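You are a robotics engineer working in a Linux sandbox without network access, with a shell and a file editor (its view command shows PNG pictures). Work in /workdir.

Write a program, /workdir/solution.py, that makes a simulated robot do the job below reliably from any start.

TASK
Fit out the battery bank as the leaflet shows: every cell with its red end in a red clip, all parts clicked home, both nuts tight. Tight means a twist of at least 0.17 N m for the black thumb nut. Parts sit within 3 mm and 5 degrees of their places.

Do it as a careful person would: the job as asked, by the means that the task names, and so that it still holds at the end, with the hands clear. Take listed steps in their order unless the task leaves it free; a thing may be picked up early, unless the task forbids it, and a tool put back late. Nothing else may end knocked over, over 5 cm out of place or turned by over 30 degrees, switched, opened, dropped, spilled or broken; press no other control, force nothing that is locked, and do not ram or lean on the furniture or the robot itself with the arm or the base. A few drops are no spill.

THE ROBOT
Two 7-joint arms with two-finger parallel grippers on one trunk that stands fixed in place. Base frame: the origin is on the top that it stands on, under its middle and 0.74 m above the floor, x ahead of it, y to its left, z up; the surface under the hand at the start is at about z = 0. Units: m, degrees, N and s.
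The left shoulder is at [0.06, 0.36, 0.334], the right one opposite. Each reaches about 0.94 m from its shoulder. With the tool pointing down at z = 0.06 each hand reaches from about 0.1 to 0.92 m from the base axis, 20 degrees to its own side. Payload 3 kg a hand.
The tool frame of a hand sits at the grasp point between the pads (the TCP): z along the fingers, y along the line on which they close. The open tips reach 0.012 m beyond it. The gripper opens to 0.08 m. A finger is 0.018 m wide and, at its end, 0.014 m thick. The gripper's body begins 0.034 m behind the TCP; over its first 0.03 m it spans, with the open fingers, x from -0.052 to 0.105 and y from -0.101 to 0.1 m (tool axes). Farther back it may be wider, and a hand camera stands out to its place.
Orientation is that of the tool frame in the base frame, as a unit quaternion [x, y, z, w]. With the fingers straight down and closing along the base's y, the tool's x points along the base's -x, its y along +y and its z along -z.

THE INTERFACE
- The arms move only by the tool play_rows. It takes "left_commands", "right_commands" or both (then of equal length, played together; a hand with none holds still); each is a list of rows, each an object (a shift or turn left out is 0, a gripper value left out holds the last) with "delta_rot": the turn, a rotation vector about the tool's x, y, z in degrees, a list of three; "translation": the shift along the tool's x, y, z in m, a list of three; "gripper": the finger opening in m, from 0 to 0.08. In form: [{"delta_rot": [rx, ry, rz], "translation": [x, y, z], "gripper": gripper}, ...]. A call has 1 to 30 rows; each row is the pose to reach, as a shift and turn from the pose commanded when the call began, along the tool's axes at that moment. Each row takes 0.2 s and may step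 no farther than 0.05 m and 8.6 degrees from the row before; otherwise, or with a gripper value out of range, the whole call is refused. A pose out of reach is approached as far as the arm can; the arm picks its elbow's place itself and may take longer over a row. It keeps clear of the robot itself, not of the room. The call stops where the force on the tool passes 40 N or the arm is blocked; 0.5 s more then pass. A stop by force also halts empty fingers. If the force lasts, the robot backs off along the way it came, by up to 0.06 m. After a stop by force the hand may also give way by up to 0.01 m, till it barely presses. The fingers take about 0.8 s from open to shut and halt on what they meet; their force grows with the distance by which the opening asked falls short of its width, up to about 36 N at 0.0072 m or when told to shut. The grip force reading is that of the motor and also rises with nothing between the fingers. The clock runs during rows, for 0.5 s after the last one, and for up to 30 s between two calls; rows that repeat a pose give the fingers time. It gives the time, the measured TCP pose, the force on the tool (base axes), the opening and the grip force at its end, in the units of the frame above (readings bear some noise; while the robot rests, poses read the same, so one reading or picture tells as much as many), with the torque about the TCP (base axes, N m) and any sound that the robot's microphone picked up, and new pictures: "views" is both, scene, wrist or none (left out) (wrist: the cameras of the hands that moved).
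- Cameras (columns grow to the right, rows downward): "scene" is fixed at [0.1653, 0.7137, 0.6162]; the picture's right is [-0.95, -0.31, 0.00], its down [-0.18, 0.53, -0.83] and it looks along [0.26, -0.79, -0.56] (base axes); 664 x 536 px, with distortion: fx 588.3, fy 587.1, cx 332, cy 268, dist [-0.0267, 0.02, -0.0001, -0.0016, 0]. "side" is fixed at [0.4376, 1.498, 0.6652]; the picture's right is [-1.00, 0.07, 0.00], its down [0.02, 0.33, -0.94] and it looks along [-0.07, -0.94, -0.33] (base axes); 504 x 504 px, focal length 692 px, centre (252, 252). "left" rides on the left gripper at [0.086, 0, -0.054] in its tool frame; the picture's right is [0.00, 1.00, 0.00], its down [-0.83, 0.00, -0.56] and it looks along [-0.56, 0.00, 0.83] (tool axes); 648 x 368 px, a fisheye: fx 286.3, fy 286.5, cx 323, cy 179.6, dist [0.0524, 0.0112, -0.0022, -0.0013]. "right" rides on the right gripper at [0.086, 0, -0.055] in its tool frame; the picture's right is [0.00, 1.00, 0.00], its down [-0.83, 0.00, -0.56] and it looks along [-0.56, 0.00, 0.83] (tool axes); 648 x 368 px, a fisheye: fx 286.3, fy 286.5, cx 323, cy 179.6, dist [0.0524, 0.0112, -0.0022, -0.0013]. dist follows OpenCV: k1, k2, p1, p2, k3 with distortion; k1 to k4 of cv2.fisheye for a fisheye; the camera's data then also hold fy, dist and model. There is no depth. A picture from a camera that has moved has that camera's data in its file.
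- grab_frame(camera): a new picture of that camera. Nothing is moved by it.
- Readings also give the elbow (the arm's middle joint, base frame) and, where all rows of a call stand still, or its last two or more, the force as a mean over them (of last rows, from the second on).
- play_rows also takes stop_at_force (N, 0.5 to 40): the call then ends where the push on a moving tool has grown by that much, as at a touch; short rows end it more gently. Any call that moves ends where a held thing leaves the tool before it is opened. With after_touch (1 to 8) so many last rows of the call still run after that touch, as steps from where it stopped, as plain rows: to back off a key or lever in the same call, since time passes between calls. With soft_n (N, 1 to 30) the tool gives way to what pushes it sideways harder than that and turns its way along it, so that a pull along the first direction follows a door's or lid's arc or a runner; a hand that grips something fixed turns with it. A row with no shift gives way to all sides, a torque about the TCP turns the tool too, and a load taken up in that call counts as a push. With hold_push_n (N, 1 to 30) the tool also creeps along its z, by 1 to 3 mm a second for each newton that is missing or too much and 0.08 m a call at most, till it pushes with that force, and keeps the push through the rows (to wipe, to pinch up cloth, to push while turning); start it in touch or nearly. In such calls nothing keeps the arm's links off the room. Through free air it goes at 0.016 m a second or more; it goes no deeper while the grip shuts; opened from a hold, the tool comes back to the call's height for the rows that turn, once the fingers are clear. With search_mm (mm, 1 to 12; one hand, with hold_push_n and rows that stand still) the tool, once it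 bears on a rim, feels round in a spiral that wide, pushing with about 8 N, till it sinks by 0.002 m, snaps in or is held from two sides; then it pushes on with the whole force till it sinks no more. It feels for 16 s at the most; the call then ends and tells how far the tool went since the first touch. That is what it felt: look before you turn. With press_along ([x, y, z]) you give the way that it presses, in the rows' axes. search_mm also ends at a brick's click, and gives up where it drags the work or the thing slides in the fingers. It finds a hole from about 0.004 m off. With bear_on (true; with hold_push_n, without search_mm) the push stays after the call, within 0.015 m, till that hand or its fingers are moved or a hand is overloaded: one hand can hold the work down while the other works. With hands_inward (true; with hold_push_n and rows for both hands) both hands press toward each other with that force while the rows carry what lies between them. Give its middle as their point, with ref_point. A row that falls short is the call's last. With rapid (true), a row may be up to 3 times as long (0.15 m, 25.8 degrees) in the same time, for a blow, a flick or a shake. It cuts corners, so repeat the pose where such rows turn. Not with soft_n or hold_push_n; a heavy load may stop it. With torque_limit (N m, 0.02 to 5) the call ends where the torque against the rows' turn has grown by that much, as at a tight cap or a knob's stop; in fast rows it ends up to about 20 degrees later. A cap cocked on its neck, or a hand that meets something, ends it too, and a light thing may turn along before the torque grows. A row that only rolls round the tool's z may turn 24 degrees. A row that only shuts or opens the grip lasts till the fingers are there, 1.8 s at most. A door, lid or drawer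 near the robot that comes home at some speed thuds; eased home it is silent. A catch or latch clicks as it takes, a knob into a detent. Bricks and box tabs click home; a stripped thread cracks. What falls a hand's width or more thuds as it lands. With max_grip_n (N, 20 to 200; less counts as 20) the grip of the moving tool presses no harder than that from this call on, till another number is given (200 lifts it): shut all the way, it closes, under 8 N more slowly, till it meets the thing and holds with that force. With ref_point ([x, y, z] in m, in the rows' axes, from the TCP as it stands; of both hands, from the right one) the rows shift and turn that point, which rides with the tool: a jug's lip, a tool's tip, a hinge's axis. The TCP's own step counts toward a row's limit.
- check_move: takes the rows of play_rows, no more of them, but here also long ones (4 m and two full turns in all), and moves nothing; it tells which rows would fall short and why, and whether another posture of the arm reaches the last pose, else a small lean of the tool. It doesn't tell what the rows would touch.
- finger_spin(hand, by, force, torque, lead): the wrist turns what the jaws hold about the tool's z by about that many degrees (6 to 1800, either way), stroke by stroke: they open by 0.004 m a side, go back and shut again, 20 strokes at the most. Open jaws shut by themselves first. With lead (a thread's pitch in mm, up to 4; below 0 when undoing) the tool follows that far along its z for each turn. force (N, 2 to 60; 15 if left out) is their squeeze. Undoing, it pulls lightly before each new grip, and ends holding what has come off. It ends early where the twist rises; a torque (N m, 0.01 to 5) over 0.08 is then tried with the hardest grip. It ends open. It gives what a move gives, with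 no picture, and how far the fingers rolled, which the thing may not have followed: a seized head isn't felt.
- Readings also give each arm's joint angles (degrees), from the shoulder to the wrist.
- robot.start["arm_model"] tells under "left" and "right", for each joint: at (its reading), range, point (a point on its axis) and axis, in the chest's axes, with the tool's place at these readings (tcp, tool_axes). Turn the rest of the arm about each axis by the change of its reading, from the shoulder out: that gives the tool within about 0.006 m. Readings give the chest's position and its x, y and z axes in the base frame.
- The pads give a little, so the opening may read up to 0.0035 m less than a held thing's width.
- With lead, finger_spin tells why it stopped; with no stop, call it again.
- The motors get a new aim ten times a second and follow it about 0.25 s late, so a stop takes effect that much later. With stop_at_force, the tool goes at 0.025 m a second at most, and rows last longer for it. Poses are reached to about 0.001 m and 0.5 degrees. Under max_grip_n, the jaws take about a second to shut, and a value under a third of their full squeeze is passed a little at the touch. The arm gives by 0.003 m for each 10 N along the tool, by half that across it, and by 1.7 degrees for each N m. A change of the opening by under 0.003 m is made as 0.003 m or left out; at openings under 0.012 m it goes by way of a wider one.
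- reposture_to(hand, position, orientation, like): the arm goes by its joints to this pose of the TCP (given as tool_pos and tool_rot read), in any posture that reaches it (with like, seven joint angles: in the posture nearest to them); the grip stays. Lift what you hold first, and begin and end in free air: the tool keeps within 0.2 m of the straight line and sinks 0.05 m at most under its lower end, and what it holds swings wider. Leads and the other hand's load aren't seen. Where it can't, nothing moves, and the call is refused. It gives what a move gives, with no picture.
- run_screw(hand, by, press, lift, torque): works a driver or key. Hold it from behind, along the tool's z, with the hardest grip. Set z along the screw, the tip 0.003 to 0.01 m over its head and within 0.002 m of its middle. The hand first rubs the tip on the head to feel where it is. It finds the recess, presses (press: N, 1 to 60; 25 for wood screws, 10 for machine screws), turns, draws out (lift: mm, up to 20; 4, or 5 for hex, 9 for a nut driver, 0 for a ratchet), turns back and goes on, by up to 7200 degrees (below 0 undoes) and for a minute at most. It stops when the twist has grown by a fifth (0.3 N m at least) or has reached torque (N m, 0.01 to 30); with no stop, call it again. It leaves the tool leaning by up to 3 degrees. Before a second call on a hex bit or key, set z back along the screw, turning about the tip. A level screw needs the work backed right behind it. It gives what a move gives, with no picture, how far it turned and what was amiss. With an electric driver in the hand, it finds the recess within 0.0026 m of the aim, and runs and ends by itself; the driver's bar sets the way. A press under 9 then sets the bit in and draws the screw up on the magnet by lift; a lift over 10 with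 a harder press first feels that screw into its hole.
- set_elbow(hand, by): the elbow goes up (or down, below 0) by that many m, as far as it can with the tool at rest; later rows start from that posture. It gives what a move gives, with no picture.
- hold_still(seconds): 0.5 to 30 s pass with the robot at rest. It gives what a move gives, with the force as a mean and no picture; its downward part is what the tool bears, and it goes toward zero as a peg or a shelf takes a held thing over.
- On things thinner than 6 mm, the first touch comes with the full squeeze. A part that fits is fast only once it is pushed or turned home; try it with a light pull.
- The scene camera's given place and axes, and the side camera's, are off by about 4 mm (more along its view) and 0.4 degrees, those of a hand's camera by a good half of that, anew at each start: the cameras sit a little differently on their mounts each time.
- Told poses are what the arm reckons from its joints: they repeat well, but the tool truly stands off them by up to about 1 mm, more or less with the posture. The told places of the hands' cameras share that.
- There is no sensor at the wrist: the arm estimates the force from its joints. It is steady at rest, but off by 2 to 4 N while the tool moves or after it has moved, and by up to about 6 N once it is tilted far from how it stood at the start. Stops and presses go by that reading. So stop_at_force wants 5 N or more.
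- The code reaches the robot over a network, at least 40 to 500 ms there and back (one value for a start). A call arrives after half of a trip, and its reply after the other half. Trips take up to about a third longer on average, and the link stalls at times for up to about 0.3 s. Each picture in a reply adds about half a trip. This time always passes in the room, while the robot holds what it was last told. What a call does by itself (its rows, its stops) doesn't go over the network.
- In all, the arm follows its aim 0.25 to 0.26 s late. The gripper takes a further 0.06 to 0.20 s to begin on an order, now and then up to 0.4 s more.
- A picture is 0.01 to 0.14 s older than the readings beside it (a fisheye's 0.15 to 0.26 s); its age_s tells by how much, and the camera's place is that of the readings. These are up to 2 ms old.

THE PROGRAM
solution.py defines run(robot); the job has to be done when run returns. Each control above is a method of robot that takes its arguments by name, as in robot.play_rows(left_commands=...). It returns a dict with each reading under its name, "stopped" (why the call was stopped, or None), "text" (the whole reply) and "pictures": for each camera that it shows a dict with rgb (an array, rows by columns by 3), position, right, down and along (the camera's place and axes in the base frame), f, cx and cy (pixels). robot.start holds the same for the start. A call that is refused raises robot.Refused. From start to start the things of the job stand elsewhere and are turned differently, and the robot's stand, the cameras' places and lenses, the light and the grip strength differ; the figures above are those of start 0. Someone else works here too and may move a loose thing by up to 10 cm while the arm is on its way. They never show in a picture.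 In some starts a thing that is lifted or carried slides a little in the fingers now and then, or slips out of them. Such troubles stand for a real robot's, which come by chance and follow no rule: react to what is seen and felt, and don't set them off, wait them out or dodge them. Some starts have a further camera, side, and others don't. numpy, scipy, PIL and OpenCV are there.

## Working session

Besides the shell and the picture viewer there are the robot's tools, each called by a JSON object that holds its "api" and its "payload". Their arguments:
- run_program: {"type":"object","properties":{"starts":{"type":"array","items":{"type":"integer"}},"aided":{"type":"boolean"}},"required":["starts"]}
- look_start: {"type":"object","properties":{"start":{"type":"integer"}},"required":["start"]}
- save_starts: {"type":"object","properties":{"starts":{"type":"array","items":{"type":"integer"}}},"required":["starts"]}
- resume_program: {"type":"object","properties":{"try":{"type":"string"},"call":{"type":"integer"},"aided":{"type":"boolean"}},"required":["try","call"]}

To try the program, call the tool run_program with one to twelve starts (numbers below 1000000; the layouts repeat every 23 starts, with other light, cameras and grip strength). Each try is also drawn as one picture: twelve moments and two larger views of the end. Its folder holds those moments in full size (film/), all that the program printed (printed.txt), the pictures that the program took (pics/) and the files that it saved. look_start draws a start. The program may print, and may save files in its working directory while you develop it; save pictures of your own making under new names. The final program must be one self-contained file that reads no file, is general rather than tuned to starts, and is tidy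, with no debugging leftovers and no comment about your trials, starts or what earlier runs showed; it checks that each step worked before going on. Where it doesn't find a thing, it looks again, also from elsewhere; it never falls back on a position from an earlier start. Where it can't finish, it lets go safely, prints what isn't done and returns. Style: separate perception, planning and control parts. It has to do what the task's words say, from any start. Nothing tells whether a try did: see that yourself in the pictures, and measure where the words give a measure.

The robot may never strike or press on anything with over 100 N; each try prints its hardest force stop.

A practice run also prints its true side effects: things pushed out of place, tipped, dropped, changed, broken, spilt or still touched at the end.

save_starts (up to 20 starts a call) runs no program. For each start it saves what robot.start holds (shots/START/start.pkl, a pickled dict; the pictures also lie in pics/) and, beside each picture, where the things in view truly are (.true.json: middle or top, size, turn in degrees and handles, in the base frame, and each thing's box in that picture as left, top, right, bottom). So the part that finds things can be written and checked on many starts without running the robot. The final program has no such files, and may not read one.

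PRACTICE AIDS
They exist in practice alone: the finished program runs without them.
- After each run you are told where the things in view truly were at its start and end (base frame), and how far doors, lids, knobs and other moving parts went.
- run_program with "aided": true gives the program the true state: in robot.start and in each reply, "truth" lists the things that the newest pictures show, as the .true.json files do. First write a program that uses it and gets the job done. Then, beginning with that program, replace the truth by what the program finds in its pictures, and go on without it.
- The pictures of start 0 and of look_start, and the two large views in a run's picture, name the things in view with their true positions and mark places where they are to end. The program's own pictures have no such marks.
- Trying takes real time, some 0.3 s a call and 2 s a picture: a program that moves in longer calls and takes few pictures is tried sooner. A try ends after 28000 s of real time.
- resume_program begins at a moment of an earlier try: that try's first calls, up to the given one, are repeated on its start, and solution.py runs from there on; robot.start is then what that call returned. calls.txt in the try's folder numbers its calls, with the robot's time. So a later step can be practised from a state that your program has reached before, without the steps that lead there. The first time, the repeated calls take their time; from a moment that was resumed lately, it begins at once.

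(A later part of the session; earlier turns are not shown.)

```bash
cd /workdir; cat src/10_geometry.py src/20_shapes.py src/22_parts.py
```

```text
# ======================================================================================
# Geometry
# ======================================================================================

MM = 0.001
EX, EY, EZ = np.eye(3)


def unit(v):
    v = np.asarray(v, float)
    return v / (np.linalg.norm(v, axis=-1, keepdims=True) + 1e-12)


def frame(position=(0, 0, 0), rotation=None):
    """A rigid transform as a 4 x 4 matrix."""
    T = np.eye(4)
    T[:3, 3] = position
    if rotation is not None:
        T[:3, :3] = rotation
    return T


def shift(x=0.0, y=0.0, z=0.0):
    return frame((x, y, z))


def turn(axis, degrees):
    return twist(np.r_[0, 0, 0, unit(axis) * np.radians(degrees)])


def twist(v):
    """The transform of a shift v[:3] and a rotation vector v[3:]."""
    return frame(v[:3], cv2.Rodrigues(np.asarray(v[3:6], float))[0])


def untwist(T):
    return np.r_[T[:3, 3], Rotation.from_matrix(T[:3, :3]).as_rotvec()]


def inv(T):
    return frame(-T[:3, 3] @ T[:3, :3], T[:3, :3].T)


def apply(T, points):
    return np.asarray(points, float) @ T[:3, :3].T + T[:3, 3]


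def moved(T, offset):
    """T shifted along the axes of the frame that it is given in."""
    return frame(T[:3, 3] + offset, T[:3, :3])


def aimed(position, z, y):
    """The frame with the z axis given and its y axis as near to y as can be."""
    z = unit(z)
    x = unit(np.cross(y, z))
    return frame(position, np.c_[x, np.cross(z, x), z])


def gap(A, B):
    """The distance (m) and the angle (degrees) between two frames."""
    d = untwist(inv(A) @ B)
    return np.linalg.norm(d[:3]), np.degrees(np.linalg.norm(d[3:]))
# ======================================================================================
# Shapes
# ======================================================================================

class Solid:
    """A convex prism (sizes in mm): a ring of corners drawn out along one axis, its edges rounded off."""

    def __init__(self, ring, centre, length, axis, tag, rounding=0.0, colour=None):
        n = len(ring)
        self.tag, self.rounding, self.smooth, self.colour = tag, rounding * MM, n > 4, colour
        half = length / 2 - rounding
        order = np.roll([0, 1, 2], axis - 2)
        self.corners = (np.r_[np.c_[ring, np.full(n, -half)], np.c_[ring, np.full(n, half)]][:, order]
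                        + centre) * MM
        sides = unit(np.roll(ring, -1, 0) - ring) @ np.array([[0, -1], [1, 0]])
        self.normals = np.r_[np.c_[sides, np.zeros(n)], [-EZ, EZ]][:, order]
        self.offsets = (self.corners @ self.normals.T).max(0) + self.rounding
        # Each edge: its two corners, then the face on its left and on its right as seen from outside.
        self.edges = np.array([row for i in range(n) for row in (
            (i, (i + 1) % n, i, n), (i, i + n, (i - 1) % n, i), (i + n, (i + 1) % n + n, n + 1, i))])
        self.low = self.corners.min(0) - self.rounding
        self.high = self.corners.max(0) + self.rounding
        self.slack = (self.high - self.low) * 0.04 * self.smooth * (np.arange(3) != axis)
        self.middle, self.size = (self.low + self.high) / 2, self.high - self.low

    def skin(self, spacing):
        """Points spread over the surface: rows of point, normal and area (mm2)."""
        rows = []
        for face, normal in enumerate(self.normals):
            edges = self.edges[(self.edges[:, 2:] == face).any(1)]
            corners = self.corners[np.unique(edges[:, :2])]
            across = unit(self.corners[edges[0, 1]] - self.corners[edges[0, 0]])
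            axes = np.array([across, np.cross(normal, across)])
            size = np.ptp(corners @ axes.T, axis=0) + 2 * self.rounding * (not self.smooth)
            counts = np.maximum(np.round(size / spacing), 1)
            grid = np.stack(np.meshgrid(*[(np.arange(n) + 0.5) / n - 0.5 for n in counts]), -1).reshape(-1, 2)
            points = corners.mean(0) + normal * self.rounding + grid * size @ axes
            points = points[(points @ self.normals.T - self.offsets).max(1) < 1e-5]
            rows += [np.r_[point, normal, np.prod(size / counts) / MM ** 2] for point in points]
        return np.array(rows)


def block(centre, size, tag="body", rounding=0.0, colour=None):
    x, y = np.array(size[:2]) / 2 - rounding
    return Solid(np.array([(x, y), (-x, y), (-x, -y), (x, -y)]), centre, size[2], 2, tag, rounding, colour)


def rod(centre, diameter, length, axis=2, tag="body", sides=24, rounding=0.0, colour=None):
    a = np.linspace(0, 2 * np.pi, sides, endpoint=False)
    radius = (diameter / 2 - rounding) * 2 / (1 + np.cos(np.pi / sides))
    return Solid(np.c_[np.cos(a), np.sin(a)] * radius, centre, length, axis, tag, rounding, colour)


class Shape:
    """Solids that make up one rigid thing, with sample points along their edges."""

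    def __init__(self, solids, spacing=1.5):
        self.solids = list(solids)
        self.normals = np.concatenate([s.normals for s in self.solids])
        self.offsets = np.concatenate([s.offsets for s in self.solids])
        self.first = np.cumsum([0] + [len(s.normals) for s in self.solids[:-1]])
        self.corners = np.concatenate([s.corners for s in self.solids])
        self.padding = np.concatenate([np.full(len(s.corners), s.rounding) for s in self.solids])
        rows = []
        for index, s in enumerate(self.solids):
            for a, b, left, right in s.edges:
                span = s.corners[b] - s.corners[a]
                length = np.linalg.norm(span)
                sharp = s.normals[left] @ s.normals[right] < 0.5
                if s.tag == "clear" or (length < 1.2 * MM and not s.smooth):
                    continue
                count = max(1, int(round(length / (spacing * MM))))
                rows += [np.r_[s.corners[a] + span * (k + 0.5) / count, span / length, s.normals[left],
                               s.normals[right], s.rounding, sharp, index] for k in range(count)]
        rows = np.array(rows)
        self.points, self.tangents, self.left, self.right = (rows[:, k:k + 3] for k in (0, 3, 6, 9))
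        self.rounding, self.sharp, self.owner = rows[:, 12], rows[:, 13] > 0, rows[:, 14].astype(int)
        self.tags = np.array([s.tag for s in self.solids])[self.owner]

    def hides(self, points, eye):
        """For each point and solid: whether the solid lies between the point and the eye."""
        near = points @ self.normals.T - self.offsets
        far = self.normals @ eye - self.offsets
        cross = near / (near - far + 1e-15)
        enter = np.where(near > 0, np.where(far > 0, 2.0, cross), 0.0)
        leave = np.where((near <= 0) & (far > 0), cross, 1.0)
        return np.maximum.reduceat(enter, self.first, 1) < np.minimum.reduceat(leave, self.first, 1)

    def visible_edges(self, eye):
        """Edge samples in sight of an eye (shape frame): index, point, outward normal, is-outline."""
        sight = eye - self.points
        left, right = (self.left * sight).sum(1) > 0, (self.right * sight).sum(1) > 0
        outline = left != right
        index = np.flatnonzero(outline | (left & right & self.sharp))
        sight, outline = unit(sight[index]), outline[index]
        outward = unit(np.cross(self.tangents[index], sight))
        between = unit(self.left[index] + self.right[index])
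        outward[(outward * between).sum(1) < 0] *= -1
        points = self.points[index] + self.rounding[index, None] * np.where(outline[:, None], outward, between)
        hidden = self.hides(points + sight * 0.4 * MM, eye)
        hidden[np.arange(len(index)), self.owner[index]] = False
        free = ~hidden.any(1)
        return index[free], points[free], outward[free], outline[free]

    def skin(self):
        """Points over the outer surface: point, normal, area and the number of their solid."""
        rows = [np.c_[skin, np.full(len(skin), index)] for index, s in enumerate(self.solids) if s.tag != "clear"
                for skin in [s.skin((2.5 if s.size.min() > 8 * MM else 1.6) * MM)]]
        rows = np.concatenate(rows)
        inside = np.maximum.reduceat((rows[:, :3] + 1e-5 * rows[:, 3:6]) @ self.normals.T - self.offsets, self.first, 1) < 0
        rows = rows[~inside.any(1)]
        return rows[:, :3], rows[:, 3:6], rows[:, 6], rows[:, 7].astype(int)

    def lowest(self, pose):
        """The height of the lowest point at this pose."""
        return (apply(pose, self.corners)[:, 2] - self.padding).min()

    def boxes(self, pose, tags=None):
        """Boxes that stand for the solids at this pose."""
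        return [box(pose, s.low + s.slack, s.high - s.slack) for s in self.solids
                if (s.tag in tags if tags else s.tag != "print")]


def box(pose, low, high):
    """An oriented box as a 5 x 3 array: its three axes, its centre and its half sizes."""
    low, high = np.asarray(low, float), np.asarray(high, float)
    return np.r_[pose[:3, :3].T, [apply(pose, (low + high) / 2)], [(high - low) / 2]]


def box_mm(pose, x, y, z):
    return box(pose, *(np.array([x, y, z]).T * MM))
# ======================================================================================
# The things of the job (mm). A part's frame is upright when the part is in its place; the
# board's frame lies on the bench under the middle of the six cells, with the fuses toward -x.
# ======================================================================================

class Kind:
    """A kind of part: its shape, its colour and the turns that leave it the same.

    Each pinch is a closing axis with the middle and size of the box whose two faces the pads may touch.
    The sketch is a few plain solids about the part's middle that stand for it in a first search.
    """

    def __init__(self, name, solids, colour, pinches=None, twins=(np.eye(4),), sketch=None):
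        self.name, self.colour, self.twins = name, colour, np.array(twins)
        self.shape = Shape(solids)
        bodies = [s for s in solids if s.tag == "body"]
        self.pinches = pinches or [(axis, s.middle / MM, s.size / MM) for s in bodies for axis in (0, 1)]
        self.middle = (np.min([s.low for s in bodies], 0) + np.max([s.high for s in bodies], 0)) / 2
        self.sketch = sketch or [block((0, 0, 0), bodies[0].size / MM)]
        self.size = np.ptp(np.concatenate([s.corners for s in self.sketch]), axis=0)
        self.radius = np.linalg.norm(self.shape.corners - self.middle, axis=1).max()


def turns_about(axis, count):
    return [turn(axis, 360 * k / count) for k in range(count)]


def pins(*rows):
    return [block((x, y, -5), (a, b, 10), "pin", colour="metal") for x, y, a, b in rows]


def prints(height, *rows, colour="other"):
    return [block((x, y, height), (a, b, 0.1), "print", colour=colour) for x, y, a, b in rows]


def fuse(colour):
    return Kind(colour + " fuse", [block((0, 0, 11), (29, 9, 22), rounding=0.5),
                                   *pins((-8.5, 0, 8.3, 1.5), (8.5, 0, 8.3, 1.5))],
                colour, twins=turns_about(EZ, 2))


def relay(colour):
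    return Kind(colour + " relay", [block((0, 0, 13), (28, 28, 26), rounding=0.5),
                                    *pins((4, -8, 6.4, 1.4), (4, 8, 6.4, 1.4), (-8, 0, 1.4, 6.4)),
                                    *prints(26, (-8.5, 0, 5.3, 23))],
                colour)


CELL = Kind("cell", [rod((0, 7.75, 0), 21.2, 54, 1, rounding=0.9), rod((0, -27, 0), 21.2, 15.5, 1, rounding=0.9, colour="red")],
            "teal", [(0, (0, 0, 0), (21.2, 66, 2)), (1, (0, 0, 0), (13, 69.5, 13))], turns_about(EY, 24),
            [rod((0, 7.75, 0), 21.2, 54, 1, sides=8), rod((0, -27, 0), 21.2, 15.5, 1, sides=8, colour="red")])
COVER = Kind("cover", [block((0, 0, 12.5), (12.6, 59.5, 19), rounding=1.8), block((0, 0, 1.5), (104, 212, 3), "clear")],
             "orange", [(0, (0, 0, 12.5), (12.6, 18, 19))], turns_about(EZ, 2))
NUT = Kind("nut", [rod((0, 0, 10.5), 23.6, 11), rod((0, 0, 2.5), 11, 5, tag="hub"), rod((0, 0, 16), 9.9, 0.1, tag="print", colour="other")],
           "black", [(0, (0, 0, 10.5), (23.6, 2, 11)), (2, (0, 0, 8), (11, 11, 16))], turns_about(EZ, 12),
           [rod((0, 0, 0), 23.6, 11, sides=8)])
METER = Kind("volt meter", [block((0, 0, 9), (26, 48, 18), rounding=0.8), *pins((4, -11, 4, 12), (-4, 11, 4, 4)),
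                            *prints(18, (2.9, 0, 14.2, 40.4), colour="white")], "white")
CHARGER = Kind("charging module", [block((0, 0, 10), (26, 40, 20), rounding=0.8), *pins((4, 9, 4, 12), (-4, -9, 4, 4)),
                                   *prints(20, (3.9, -9.3, 7.8, 14.8), (3.9, 9.3, 7.8, 14.8))], "green")
LINK = Kind("isolator link", [block((0, 0, 6), (30, 16, 12), rounding=1), block((0, 0, 21), (22, 12, 18), rounding=2.5),
                              *pins((-8, 0, 4, 4), (8, 0, 4, 4))],
            "red", twins=turns_about(EZ, 2), sketch=[block((0, 0, 0), (27.5, 14, 29))])

SOCKET_TOP = 27.0
# Plug-in parts in the leaflet's order: kind, the socket's middle and its size.
SOCKETS = [(relay("black"), (32, -137.8), (34, 34)), (relay("purple"), (32, -186.6), (34, 34)),
           (METER, (-26, -162), (30, 54)), (CHARGER, (-86, -162), (30, 46)),
           (fuse("yellow"), (-86, 80), (37.5, 18)), (fuse("green"), (-86, 50), (37.5, 18)),
           (fuse("orange"), (-86, 20), (37.5, 18)), (fuse("blue"), (-86, -10), (37.5, 18)),
           (LINK, (-86, -64), (37.5, 24))]
CELL_PLACES = [(x, y) for y in (-40, 40) for x in (0, -36, 36)]
STUDS = [(0, -94), (0, 94)]
# All steps in the leaflet's order: kind and place.
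STEPS = ([(CELL, (x, y, 29)) for x, y in CELL_PLACES] + [(COVER, (0, 0, 48))]
         + [(NUT, (x, y, 51)) for x, y in STUDS] + [(kind, (x, y, SOCKET_TOP)) for kind, (x, y), _ in SOCKETS])

BOARD_TOP = 15.0
BOARD = Shape([block((-30, -53.5, BOARD_TOP / 2), (188, 330, BOARD_TOP), "plate")]
              + [block((x, y, (SOCKET_TOP + BOARD_TOP) / 2), (a, b, SOCKET_TOP - BOARD_TOP), "socket")
                 for _, (x, y), (a, b) in SOCKETS]
              + [block((0, y + side * 24.5, 25), (101, 6, 19), "clip") for y in (-40, 40) for side in (-1, 1)]
              + [block((0, y + side * 37.5, 28), (82, 4, 24), "clip") for y in (-40, 40) for side in (-1, 1)]
              + [rod((x, y, 32), 13, 32, tag="post", sides=12) for x, y in STUDS]
              + [rod((x, y, 57), 6, 18, tag="post", sides=12) for x, y in STUDS], spacing=4)
# The white marks between the clips: x, y, and whether the mark is a plus.
MARKS = [(x, y, plus) for x in (-36, 0, 36) for y, plus in ((51, False), (29, True), (-29, False), (-51, True))]

# The fittings beside the board, and the zones round it that the arms stay out of.
FITTINGS = Shape([block((14.5, 192.5, 3.5), (241, 95, 7), "rack"), block((17.5, -318.5, 8.5), (255, 133, 17), "stand")]
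                 + [block((14.5, 193 + side * 24, 13), (225, 6, 12), "pegs") for side in (-1, 1)], spacing=4)
WORK_AREA = ((-370, 390), (-582, 295))
KEEP_OUT = [((402, 900), (-900, 1500), (0, 1500)), ((-700, 900), (-900, -590), (0, 1500)),
            ((-130, 410), (300, 1500), (0, 110)), ((230, 410), (355, 1500), (0, 310)), ((-900, -375), (-600, 1500), (-20, 1))]
# The leaflet's frame lies at the middle of its foot, with x toward its back.
LEAFLET_WIDTH, LEAFLET_HEIGHT, LEAFLET_LEAN = 425, 308, 20
```

```bash
cd /workdir; cat src/30_camera.py src/31_colour.py src/32_fit.py
```

```text
# ======================================================================================
# Perception: pictures
# ======================================================================================

def ray_depths(eye, rays, boxes, balls):
    """How far each ray goes till it enters each box, then each ball; infinite where it doesn't."""
    start = np.einsum("mij,mj->mi", boxes[:, :3], eye - boxes[:, 3]).astype(np.float32)
    pace = 1 / (rays @ boxes[:, :3].reshape(-1, 3).T + 1e-12).astype(np.float32).reshape(len(rays), -1, 3)
    middle, half = -start * pace, boxes[:, 4].astype(np.float32) * np.abs(pace)
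    enter, leave = (middle - half).max(2), (middle + half).min(2)
    ahead = rays @ (balls[:, :3] - eye).T
    inside = balls[:, 3] ** 2 - ((balls[:, :3] - eye) ** 2).sum(1) + ahead ** 2
    depths = np.c_[np.where(enter < leave, enter, -1), np.where(inside > 0, ahead - np.sqrt(np.abs(inside)), -1)]
    return np.where(depths > 0, depths, np.inf)


def remembered(method):
    """Keeps the results of a function of a view with that view."""
    @functools.wraps(method)
    def wrapper(view, *arguments):
        key = (method.__name__, *arguments)
        if key not in view.cache:
            view.cache[key] = method(view, *arguments)
        return view.cache[key]
    return wrapper


# What the known things in a picture look like: like the bench, of no colour, or of any colour.
WOODEN, GREY, MOTLEY = range(3)


class View:
    """A picture with the camera that took it, and the boxes and balls of the known things before it."""

    def __init__(self, picture, correction=np.eye(4)):
        self.rgb = np.asarray(picture["rgb"], np.float32)
        self.height, self.width = self.rgb.shape[:2]
        self.focal = np.array([picture["f"], picture.get("fy", picture["f"])])
        self.centre = np.array([picture["cx"], picture["cy"]]) - 0.5
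        self.fisheye = picture.get("model") == "fisheye"
        self.dist = np.asarray(picture.get("dist", np.zeros(5)), float)
        u, _, v = np.linalg.svd(np.c_[picture["right"], picture["down"], picture["along"]])
        self.told = frame(picture["position"], u @ v)
        self.pose = self.told @ correction
        self.boxes, self.tones, self.balls = np.zeros((0, 5, 3)), np.zeros(0, int), np.zeros((0, 4))
        self.cache = {}

    @property
    def eye(self):
        return self.pose[:3, 3]

    def project(self, points, pose=None):
        pose = self.pose if pose is None else pose
        c = (np.asarray(points, float) - pose[:3, 3]) @ pose[:3, :3]
        k = self.dist
        if self.fisheye:
            r = np.hypot(c[..., 0], c[..., 1]) + 1e-12
            angle = np.minimum(np.arctan2(r, c[..., 2]), 1.5)
            a2 = angle * angle
            plane = c[..., :2] * (angle * (1 + a2 * (k[0] + a2 * (k[1] + a2 * (k[2] + a2 * k[3])))) / r)[..., None]
        else:
            plane = c[..., :2] / np.maximum(c[..., 2:], 1e-3)
            r2 = np.minimum((plane ** 2).sum(-1, keepdims=True), 1.5)
            plane = plane * (1 + r2 * (k[0] + r2 * k[1]) + 2 * plane @ k[[3, 2]][:, None]) + r2 * k[[3, 2]]
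        return plane * self.focal + self.centre

    def rays(self, pixels):
        """Unit directions (base frame) of a hand camera's pixels."""
        plane = (np.asarray(pixels, float) - self.centre) / self.focal
        r = np.linalg.norm(plane, axis=-1, keepdims=True) + 1e-12
        angle, k = r, self.dist
        for _ in range(6):
            a2 = angle * angle
            angle = r / (1 + a2 * (k[0] + a2 * (k[1] + a2 * (k[2] + a2 * k[3]))))
        return np.concatenate([plane / r * np.sin(angle), np.cos(angle)], -1) @ self.pose[:3, :3].T

    def on_level(self, pixels, height):
        """Where the rays of these pixels meet a level plane."""
        rays = self.rays(pixels)
        return self.eye + rays * (height - self.eye[2]) / np.minimum(rays[..., 2:], -1e-3)

    def inside(self, pixels, border=3):
        within = ((pixels >= border) & (pixels < np.array([self.width, self.height]) - 1 - border)).all(-1)
        return within & (np.linalg.norm(pixels - self.centre, axis=-1) < 0.49 * self.width if self.fisheye else True)

    def sees(self, points):
        """Which points are in the picture and behind none of the known things."""
        free = self.inside(self.project(points))
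        if len(self.boxes) and free.any():
            sight = points[free] - self.eye
            depths = ray_depths(self.eye, unit(sight), self.boxes, self.balls).min(1)
            free[free] = depths > np.linalg.norm(sight, axis=1) - 0.0015
        return free

    @remembered
    def backdrop(self):
        """Per pixel: how far off the first known thing is, and its tone."""
        stride = 4
        pixels = np.stack(np.meshgrid(np.arange(0, self.width, stride), np.arange(0, self.height, stride)), -1) + 1.5
        depths = ray_depths(self.eye, self.rays(pixels.reshape(-1, 2)), self.boxes, self.balls)
        depth = np.where(self.inside(pixels, 0), depths.min(1).reshape(pixels.shape[:2]), 0)
        tone = np.r_[self.tones, np.full(len(self.balls), GREY)][depths.argmin(1)].reshape(depth.shape)
        grown = (-cv2.dilate(-np.minimum(depth, 9).astype(np.float32), None),
                 cv2.dilate(np.where(depth < 9, tone, WOODEN).astype(np.uint8), None))
        return [cv2.resize(a, (self.width, self.height), interpolation=cv2.INTER_NEAREST) for a in grown]

    def sample(self, pixels, image=None):
        image = self.rgb if image is None else image
        flat = pixels.reshape(-1, 2).astype(np.float32)
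        grid = np.r_[flat, np.zeros((-len(flat) % 1024, 2), np.float32)].reshape(-1, 1024, 2)
        values = cv2.remap(image, grid, None, cv2.INTER_LINEAR, borderMode=cv2.BORDER_REPLICATE)
        return values.reshape((-1,) + image.shape[2:])[:len(flat)].reshape(pixels.shape[:-1] + image.shape[2:])

    def plan(self, pose, xs, ys, height, image=None):
        """The picture laid out on a level grid of the given frame, and where it is valid."""
        grid = np.stack(np.broadcast_arrays(xs[:, None], ys[None, :], height), -1)
        pixels = self.project(apply(pose, grid))
        return self.sample(pixels, image), self.inside(pixels)

    def paint(self, shape, pose, mask=None, tags=None):
        """Adds the pixels that a shape covers to a mask."""
        mask = np.zeros((self.height, self.width), np.uint8) if mask is None else mask
        steps = np.linspace(0, 1, 6)[:, None, None]
        for s in shape.solids:
            if tags is None or s.tag in tags:
                middle = (s.low + s.high) / 2
                corners = s.corners + np.sign(s.corners - middle) * s.rounding * 0.7
                points = corners[s.edges[:, 0]] * steps + corners[s.edges[:, 1]] * (1 - steps)
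                pixels = self.project(apply(pose, points.reshape(-1, 3)))
                cv2.fillConvexPoly(mask, cv2.convexHull(np.round(pixels * 8).astype(np.int32)), 1, shift=3)
        return mask

    @remembered
    def gradients(self):
        """The colour gradients (along columns, along rows) and the level that a true edge exceeds."""
        soft = cv2.GaussianBlur(self.rgb, (0, 0), 0.8)
        gx, gy = (cv2.Scharr(soft, -1, a, b, scale=1 / 32) for a, b in ((1, 0), (0, 1)))
        grain = np.percentile(np.linalg.norm(gx, axis=2)[40:-40, 80:-80], 40)
        return gx, gy, (1.7 * grain + 0.018 * cv2.blur(soft.mean(2), (7, 7))).astype(np.float32)


# ======================================================================================
# Perception: colours
# ======================================================================================

# A hue is the logarithms of red over green and of blue over green. Each colour runs along a line
# of hues, from pale in a glare to deep in the shade.
HUES = {"wood": [(0.2, -0.31), (0.37, -0.65)], "grey": [(-0.03, -0.2), (0.0, 0.0), (0.12, -0.18)],
        "teal": [(-0.3, -0.05), (-1.6, -0.03)], "blue": [(-0.1, 0.25), (-0.3, 0.45), (-0.9, 0.62)],
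        "green": [(-0.15, -0.24), (-0.45, -0.55), (-1.2, -0.9)], "purple": [(0.2, 0.2), (0.6, 0.75)],
        "red": [(0.6, -0.1), (1.1, -0.17), (1.7, -0.4)], "yellow": [(0.14, -0.55), (0.23, -0.95), (0.26, -2.2)],
        "orange": [(0.36, -0.25), (0.62, -0.6), (0.75, -1.05), (0.82, -1.8)]}
WOOD_HUE = np.array([0.255, -0.4])


@functools.cache
def hue_table(colour):
    """For a grid of hues: from -1 (plainly another colour) to 1 (plainly this one)."""
    grid = np.stack(np.meshgrid(*[np.linspace(-2.5, 2.5, 251)] * 2), -1)
    away = {}
    for name, line in HUES.items():
        points = np.concatenate([np.linspace(a, b, 30) for a, b in zip(line, line[1:])])
        away[name] = KDTree(points).query(grid)[0]
    own = np.minimum(away.pop("wood"), away.pop("grey")) if colour == "plain" else away.pop(colour)
    return np.clip((np.min(list(away.values()), 0) - own) / 0.1, -1, 1).astype(np.float32)


@remembered
def hues(view):
    """Per pixel: its hue and the logarithm of its brightness over the wood's. The wood shows the camera's cast."""
    r, g, b = cv2.split(np.log(cv2.GaussianBlur(view.rgb, (0, 0), 0.9) + 4))
    raw = np.dstack([r - g, b - g, np.maximum(np.maximum(r, g), b)])
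    some = raw[::4, ::4].reshape(-1, 3)
    wood = some[(np.abs(some[:, :2] - WOOD_HUE) < [0.13, 0.2]).all(1) & (some[:, 2] > 3.5)]
    return (raw - (np.median(wood, 0) - [*WOOD_HUE, 0] if len(wood) > 400 else [0, 0, 4.8])).astype(np.float32)


@remembered
def against_wood(view):
    """Per pixel: by how much it is paler, and by how much brighter, than the wood round it."""
    hue = hues(view)
    weight = ((evidence(view, "wood") > 0.5) & (hue[..., 2] > -1.1)).astype(np.float32)
    small = cv2.resize(np.dstack([hue * weight[..., None], weight]), None, fx=1 / 8, fy=1 / 8, interpolation=cv2.INTER_AREA)
    small = cv2.GaussianBlur(small, (0, 0), 2.5) + np.float32([*WOOD_HUE, 0, 1]) * 0.002
    apart = hue - cv2.resize(small[..., :3] / small[..., 3:], (view.width, view.height))
    return 0.84 * apart[..., 1] - 0.54 * apart[..., 0], apart[..., 2]


@remembered
def evidence(view, colour):
    """Per pixel: from -1 (it is not of this colour) to 1 (it is)."""
    if colour not in ("black", "white", "metal"):
        return cv2.remap(hue_table(colour), (hues(view)[..., :2] + 2.5) * 50, None, cv2.INTER_LINEAR,
                         borderMode=cv2.BORDER_REPLICATE)
    paler, brighter = against_wood(view)
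    pale = (paler - 0.1) / 0.05
    if colour == "white":
        fits = np.minimum(pale, (brighter + 0.65) / 0.2)
    elif colour == "black":
        fits = np.maximum(np.minimum(pale, (-0.1 - brighter) / 0.2), (-0.8 - brighter) / 0.2)
    else:
        fits = np.maximum(pale, (np.abs(brighter + 0.15) - 0.55) / 0.2)
    return np.minimum(np.clip(fits, -1, 1), evidence(view, "plain"))


def telling(view, colour, distance):
    """The pixels that can tell of a thing of this colour at this distance: nothing before it, nothing like it behind."""
    depth, tone = view.backdrop()
    return (depth > distance) & (tone < (MOTLEY if colour in HUES else GREY))
# ======================================================================================
# Perception: fitting shapes to pictures
# ======================================================================================

def edge_samples(view, shape, pose, tags=None):
    """The shape's edges as this view should show them: index, point, pixel, pixel normal, is-outline."""
    index, points, outward, outline = shape.visible_edges(apply(inv(pose), view.eye))
    placed = apply(pose, points)
    keep = view.sees(placed) & (np.isin(shape.tags[index], tags) if tags else True)
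    index, points, outward, outline, placed = (v[keep] for v in (index, points, outward, outline, placed))
    pixels = view.project(placed)
    along = view.project(placed + shape.tangents[index] @ pose[:3, :3].T * 1e-4) - pixels
    normals = unit(along[:, ::-1] * [1, -1])
    out = view.project(placed + outward @ pose[:3, :3].T * 1e-4) - pixels
    normals[(normals * out).sum(1) < 0] *= -1
    return index, points, pixels, normals, outline


def edge_strength(view, pixels, normals, offsets):
    """How clear an edge runs across each normal at each offset, as a multiple of the picture's grain."""
    gx, gy, level = view.gradients()
    along = normals[:, ::-1] * [1, -1]
    spots = (pixels[:, None, None] + offsets[None, :, None, None] * normals[:, None, None]
             + np.array([-1.0, 0.0, 1.0])[None, None, :, None] * along[:, None, None])
    x, y = view.sample(spots, gx).mean(2), view.sample(spots, gy).mean(2)
    across = np.linalg.norm(x * normals[:, None, :1] + y * normals[:, None, 1:], axis=2)
    lengthwise = np.linalg.norm(x * along[:, None, :1] + y * along[:, None, 1:], axis=2)
    return np.maximum(across - 0.7 * lengthwise, 0) / view.sample(pixels, level)[:, None]


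def nearest_edges(view, pixels, normals, reach):
    """The offset along each normal of the likeliest edge within reach, and its weight."""
    offsets = np.arange(-reach - 0.5, reach + 0.6, 0.5)
    strength = edge_strength(view, pixels, normals, offsets)
    before, here, after = strength[:, :-2], strength[:, 1:-1], strength[:, 2:]
    merit = np.where((here >= before) & (here > after) & (here > 0.8),
                     np.log(here + 0.3) * 0.6 + 3 - (offsets[1:-1] / reach) ** 2, 0)
    rows, best = np.arange(len(pixels)), merit.argmax(1)
    a, b, c = before[rows, best], here[rows, best], after[rows, best]
    found = merit[rows, best] > 0
    return (offsets[1:-1][best] + np.where(found, 0.25 * (a - c) / (a - 2 * b + c - 1e-9), 0),
            np.where(found, np.clip(b / 2.5, 0, 1), 0))


def refine(views, shape, pose, reaches=(4, 3, 2, 1.5, 1.5), prior=None, tags=None):
    """Moves the shape till its edges lie on those in the pictures.

    prior(pose) gives further residuals, in standard deviations. Returns the pose and its covariance.
    """
    nudges = [twist(row) for row in np.eye(6) * 1e-5]
    damping = np.diag(1 / np.array([0.004] * 3 + [0.2] * 3) ** 2)
    normal = damping
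    for reach in reaches:
        rows, misses, weights = [np.zeros((0, 6))], [np.zeros(0)], [np.zeros(0)]
        for view in views:
            _, points, pixels, normals, outline = edge_samples(view, shape, pose, tags)
            if len(points):
                offsets, weight = nearest_edges(view, pixels, normals, reach)
                rows.append(np.stack([((view.project(apply(pose @ nudge, points)) - pixels) * normals).sum(1)
                                      for nudge in nudges], 1) / 1e-5)
                misses.append(offsets)
                weights.append(weight * np.where(outline, 1.0, 0.5))
        rows, misses, weights = np.concatenate(rows), np.concatenate(misses), np.concatenate(weights)
        known, slopes = np.zeros(0), np.zeros((0, 6))
        if prior:
            known = prior(pose)
            slopes = np.stack([prior(pose @ nudge) - known for nudge in nudges], 1) / 1e-5
        step = np.zeros(6)
        for _ in range(4):
            w = weights / (1 + ((misses - rows @ step) / (0.35 * reach)) ** 2) / (0.5 * reach) ** 2
            normal = rows.T @ (rows * w[:, None]) + slopes.T @ slopes + damping
            step = np.linalg.solve(normal, rows.T @ (w * misses) - slopes.T @ known)
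        pose = pose @ twist(step)
    return pose, np.linalg.inv(normal)


def support(views, shape, pose, tags=None, outline_only=False):
    """For each edge sample in sight: from -1 (the picture shows no edge there) to 1 (it does)."""
    votes = [np.zeros(0)]
    for view in views:
        _, _, pixels, normals, outline = edge_samples(view, shape, pose, tags)
        if len(pixels):
            strength = edge_strength(view, pixels, normals, np.array([-2.2, -0.7, 0.0, 0.7, 2.2]))
            peak, flank = strength[:, 1:4].max(1), strength[:, [0, 4]].max(1)
            vote = np.clip(np.log(np.maximum(peak - 0.5 * np.maximum(flank - peak, 0), 1e-3) / 1.2) * 1.5, -1, 1)
            votes.append(vote[outline] if outline_only else vote)
    return np.concatenate(votes)


def near_pose(expected, spread):
    """A prior: the pose lies within this spread (x, y, z, then turns, in its own axes) of another."""
    back = inv(expected)
    return lambda pose: untwist(back @ pose) / spread


def covered(view, sums, solid, poses, sides=1.0):
    """For many poses at once: the sum of an evidence map over the pixels that a convex solid covers.

    The map comes summed along its rows, so a face's sum is one along its edges. Upright faces count by sides.
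    """
    turns = poses[:, :3, :3]
    eyes = np.einsum("nij,ni->nj", turns, view.eye - poses[:, :3, 3])
    facing = (eyes @ solid.normals.T > solid.offsets) * np.clip(sides + 1.5 * turns[:, 2] @ solid.normals.T, sides, 1)
    sense = facing[:, solid.edges[:, 2]] - facing[:, solid.edges[:, 3]]
    which, edge = np.nonzero(sense)
    pixels = view.project(solid.corners @ turns.swapaxes(1, 2) + poses[:, None, :3, 3])
    a, b = pixels[which, solid.edges[edge, 0]], pixels[which, solid.edges[edge, 1]]
    steps = (np.arange(6)[None, :, None] + 0.5) / 6
    values = view.sample(a[:, None] + (b - a)[:, None] * steps - [0.5, 0], sums).mean(1)
    return np.bincount(which, values * (a - b)[:, 1] * sense[which, edge], len(poses))


def climb(merit, poses, random, rounds, step, swing, axis=None):
    """Random hill climbing from many poses at once; given an axis, they turn about it alone."""
    best = merit(poses)
    tries = 16
    for scale in np.geomspace(1, 0.12, rounds):
        moves = random.normal(size=(len(poses), tries, 6)) * scale * np.array([step] * 3 + [np.radians(swing)] * 3)
        moves *= random.random(moves.shape) < 0.6
        if axis is not None:
            moves[..., 3:] = moves[..., 3:4] * axis
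        trials = np.repeat(poses[:, None], tries, 1)
        trials[..., :3, 3] += moves[..., :3]
        trials[..., :3, :3] = (Rotation.from_rotvec(moves[..., 3:].reshape(-1, 3)).as_matrix()
                               .reshape(len(poses), tries, 3, 3) @ trials[..., :3, :3])
        merits = merit(trials.reshape(-1, 4, 4)).reshape(len(poses), tries)
        rows, top = np.arange(len(poses)), merits.argmax(1)
        better = merits[rows, top] > best
        poses = np.where(better[:, None, None], trials[rows, top], poses)
        best = np.maximum(best, merits[rows, top])
    order = np.argsort(-best)
    return poses[order], best[order]
```

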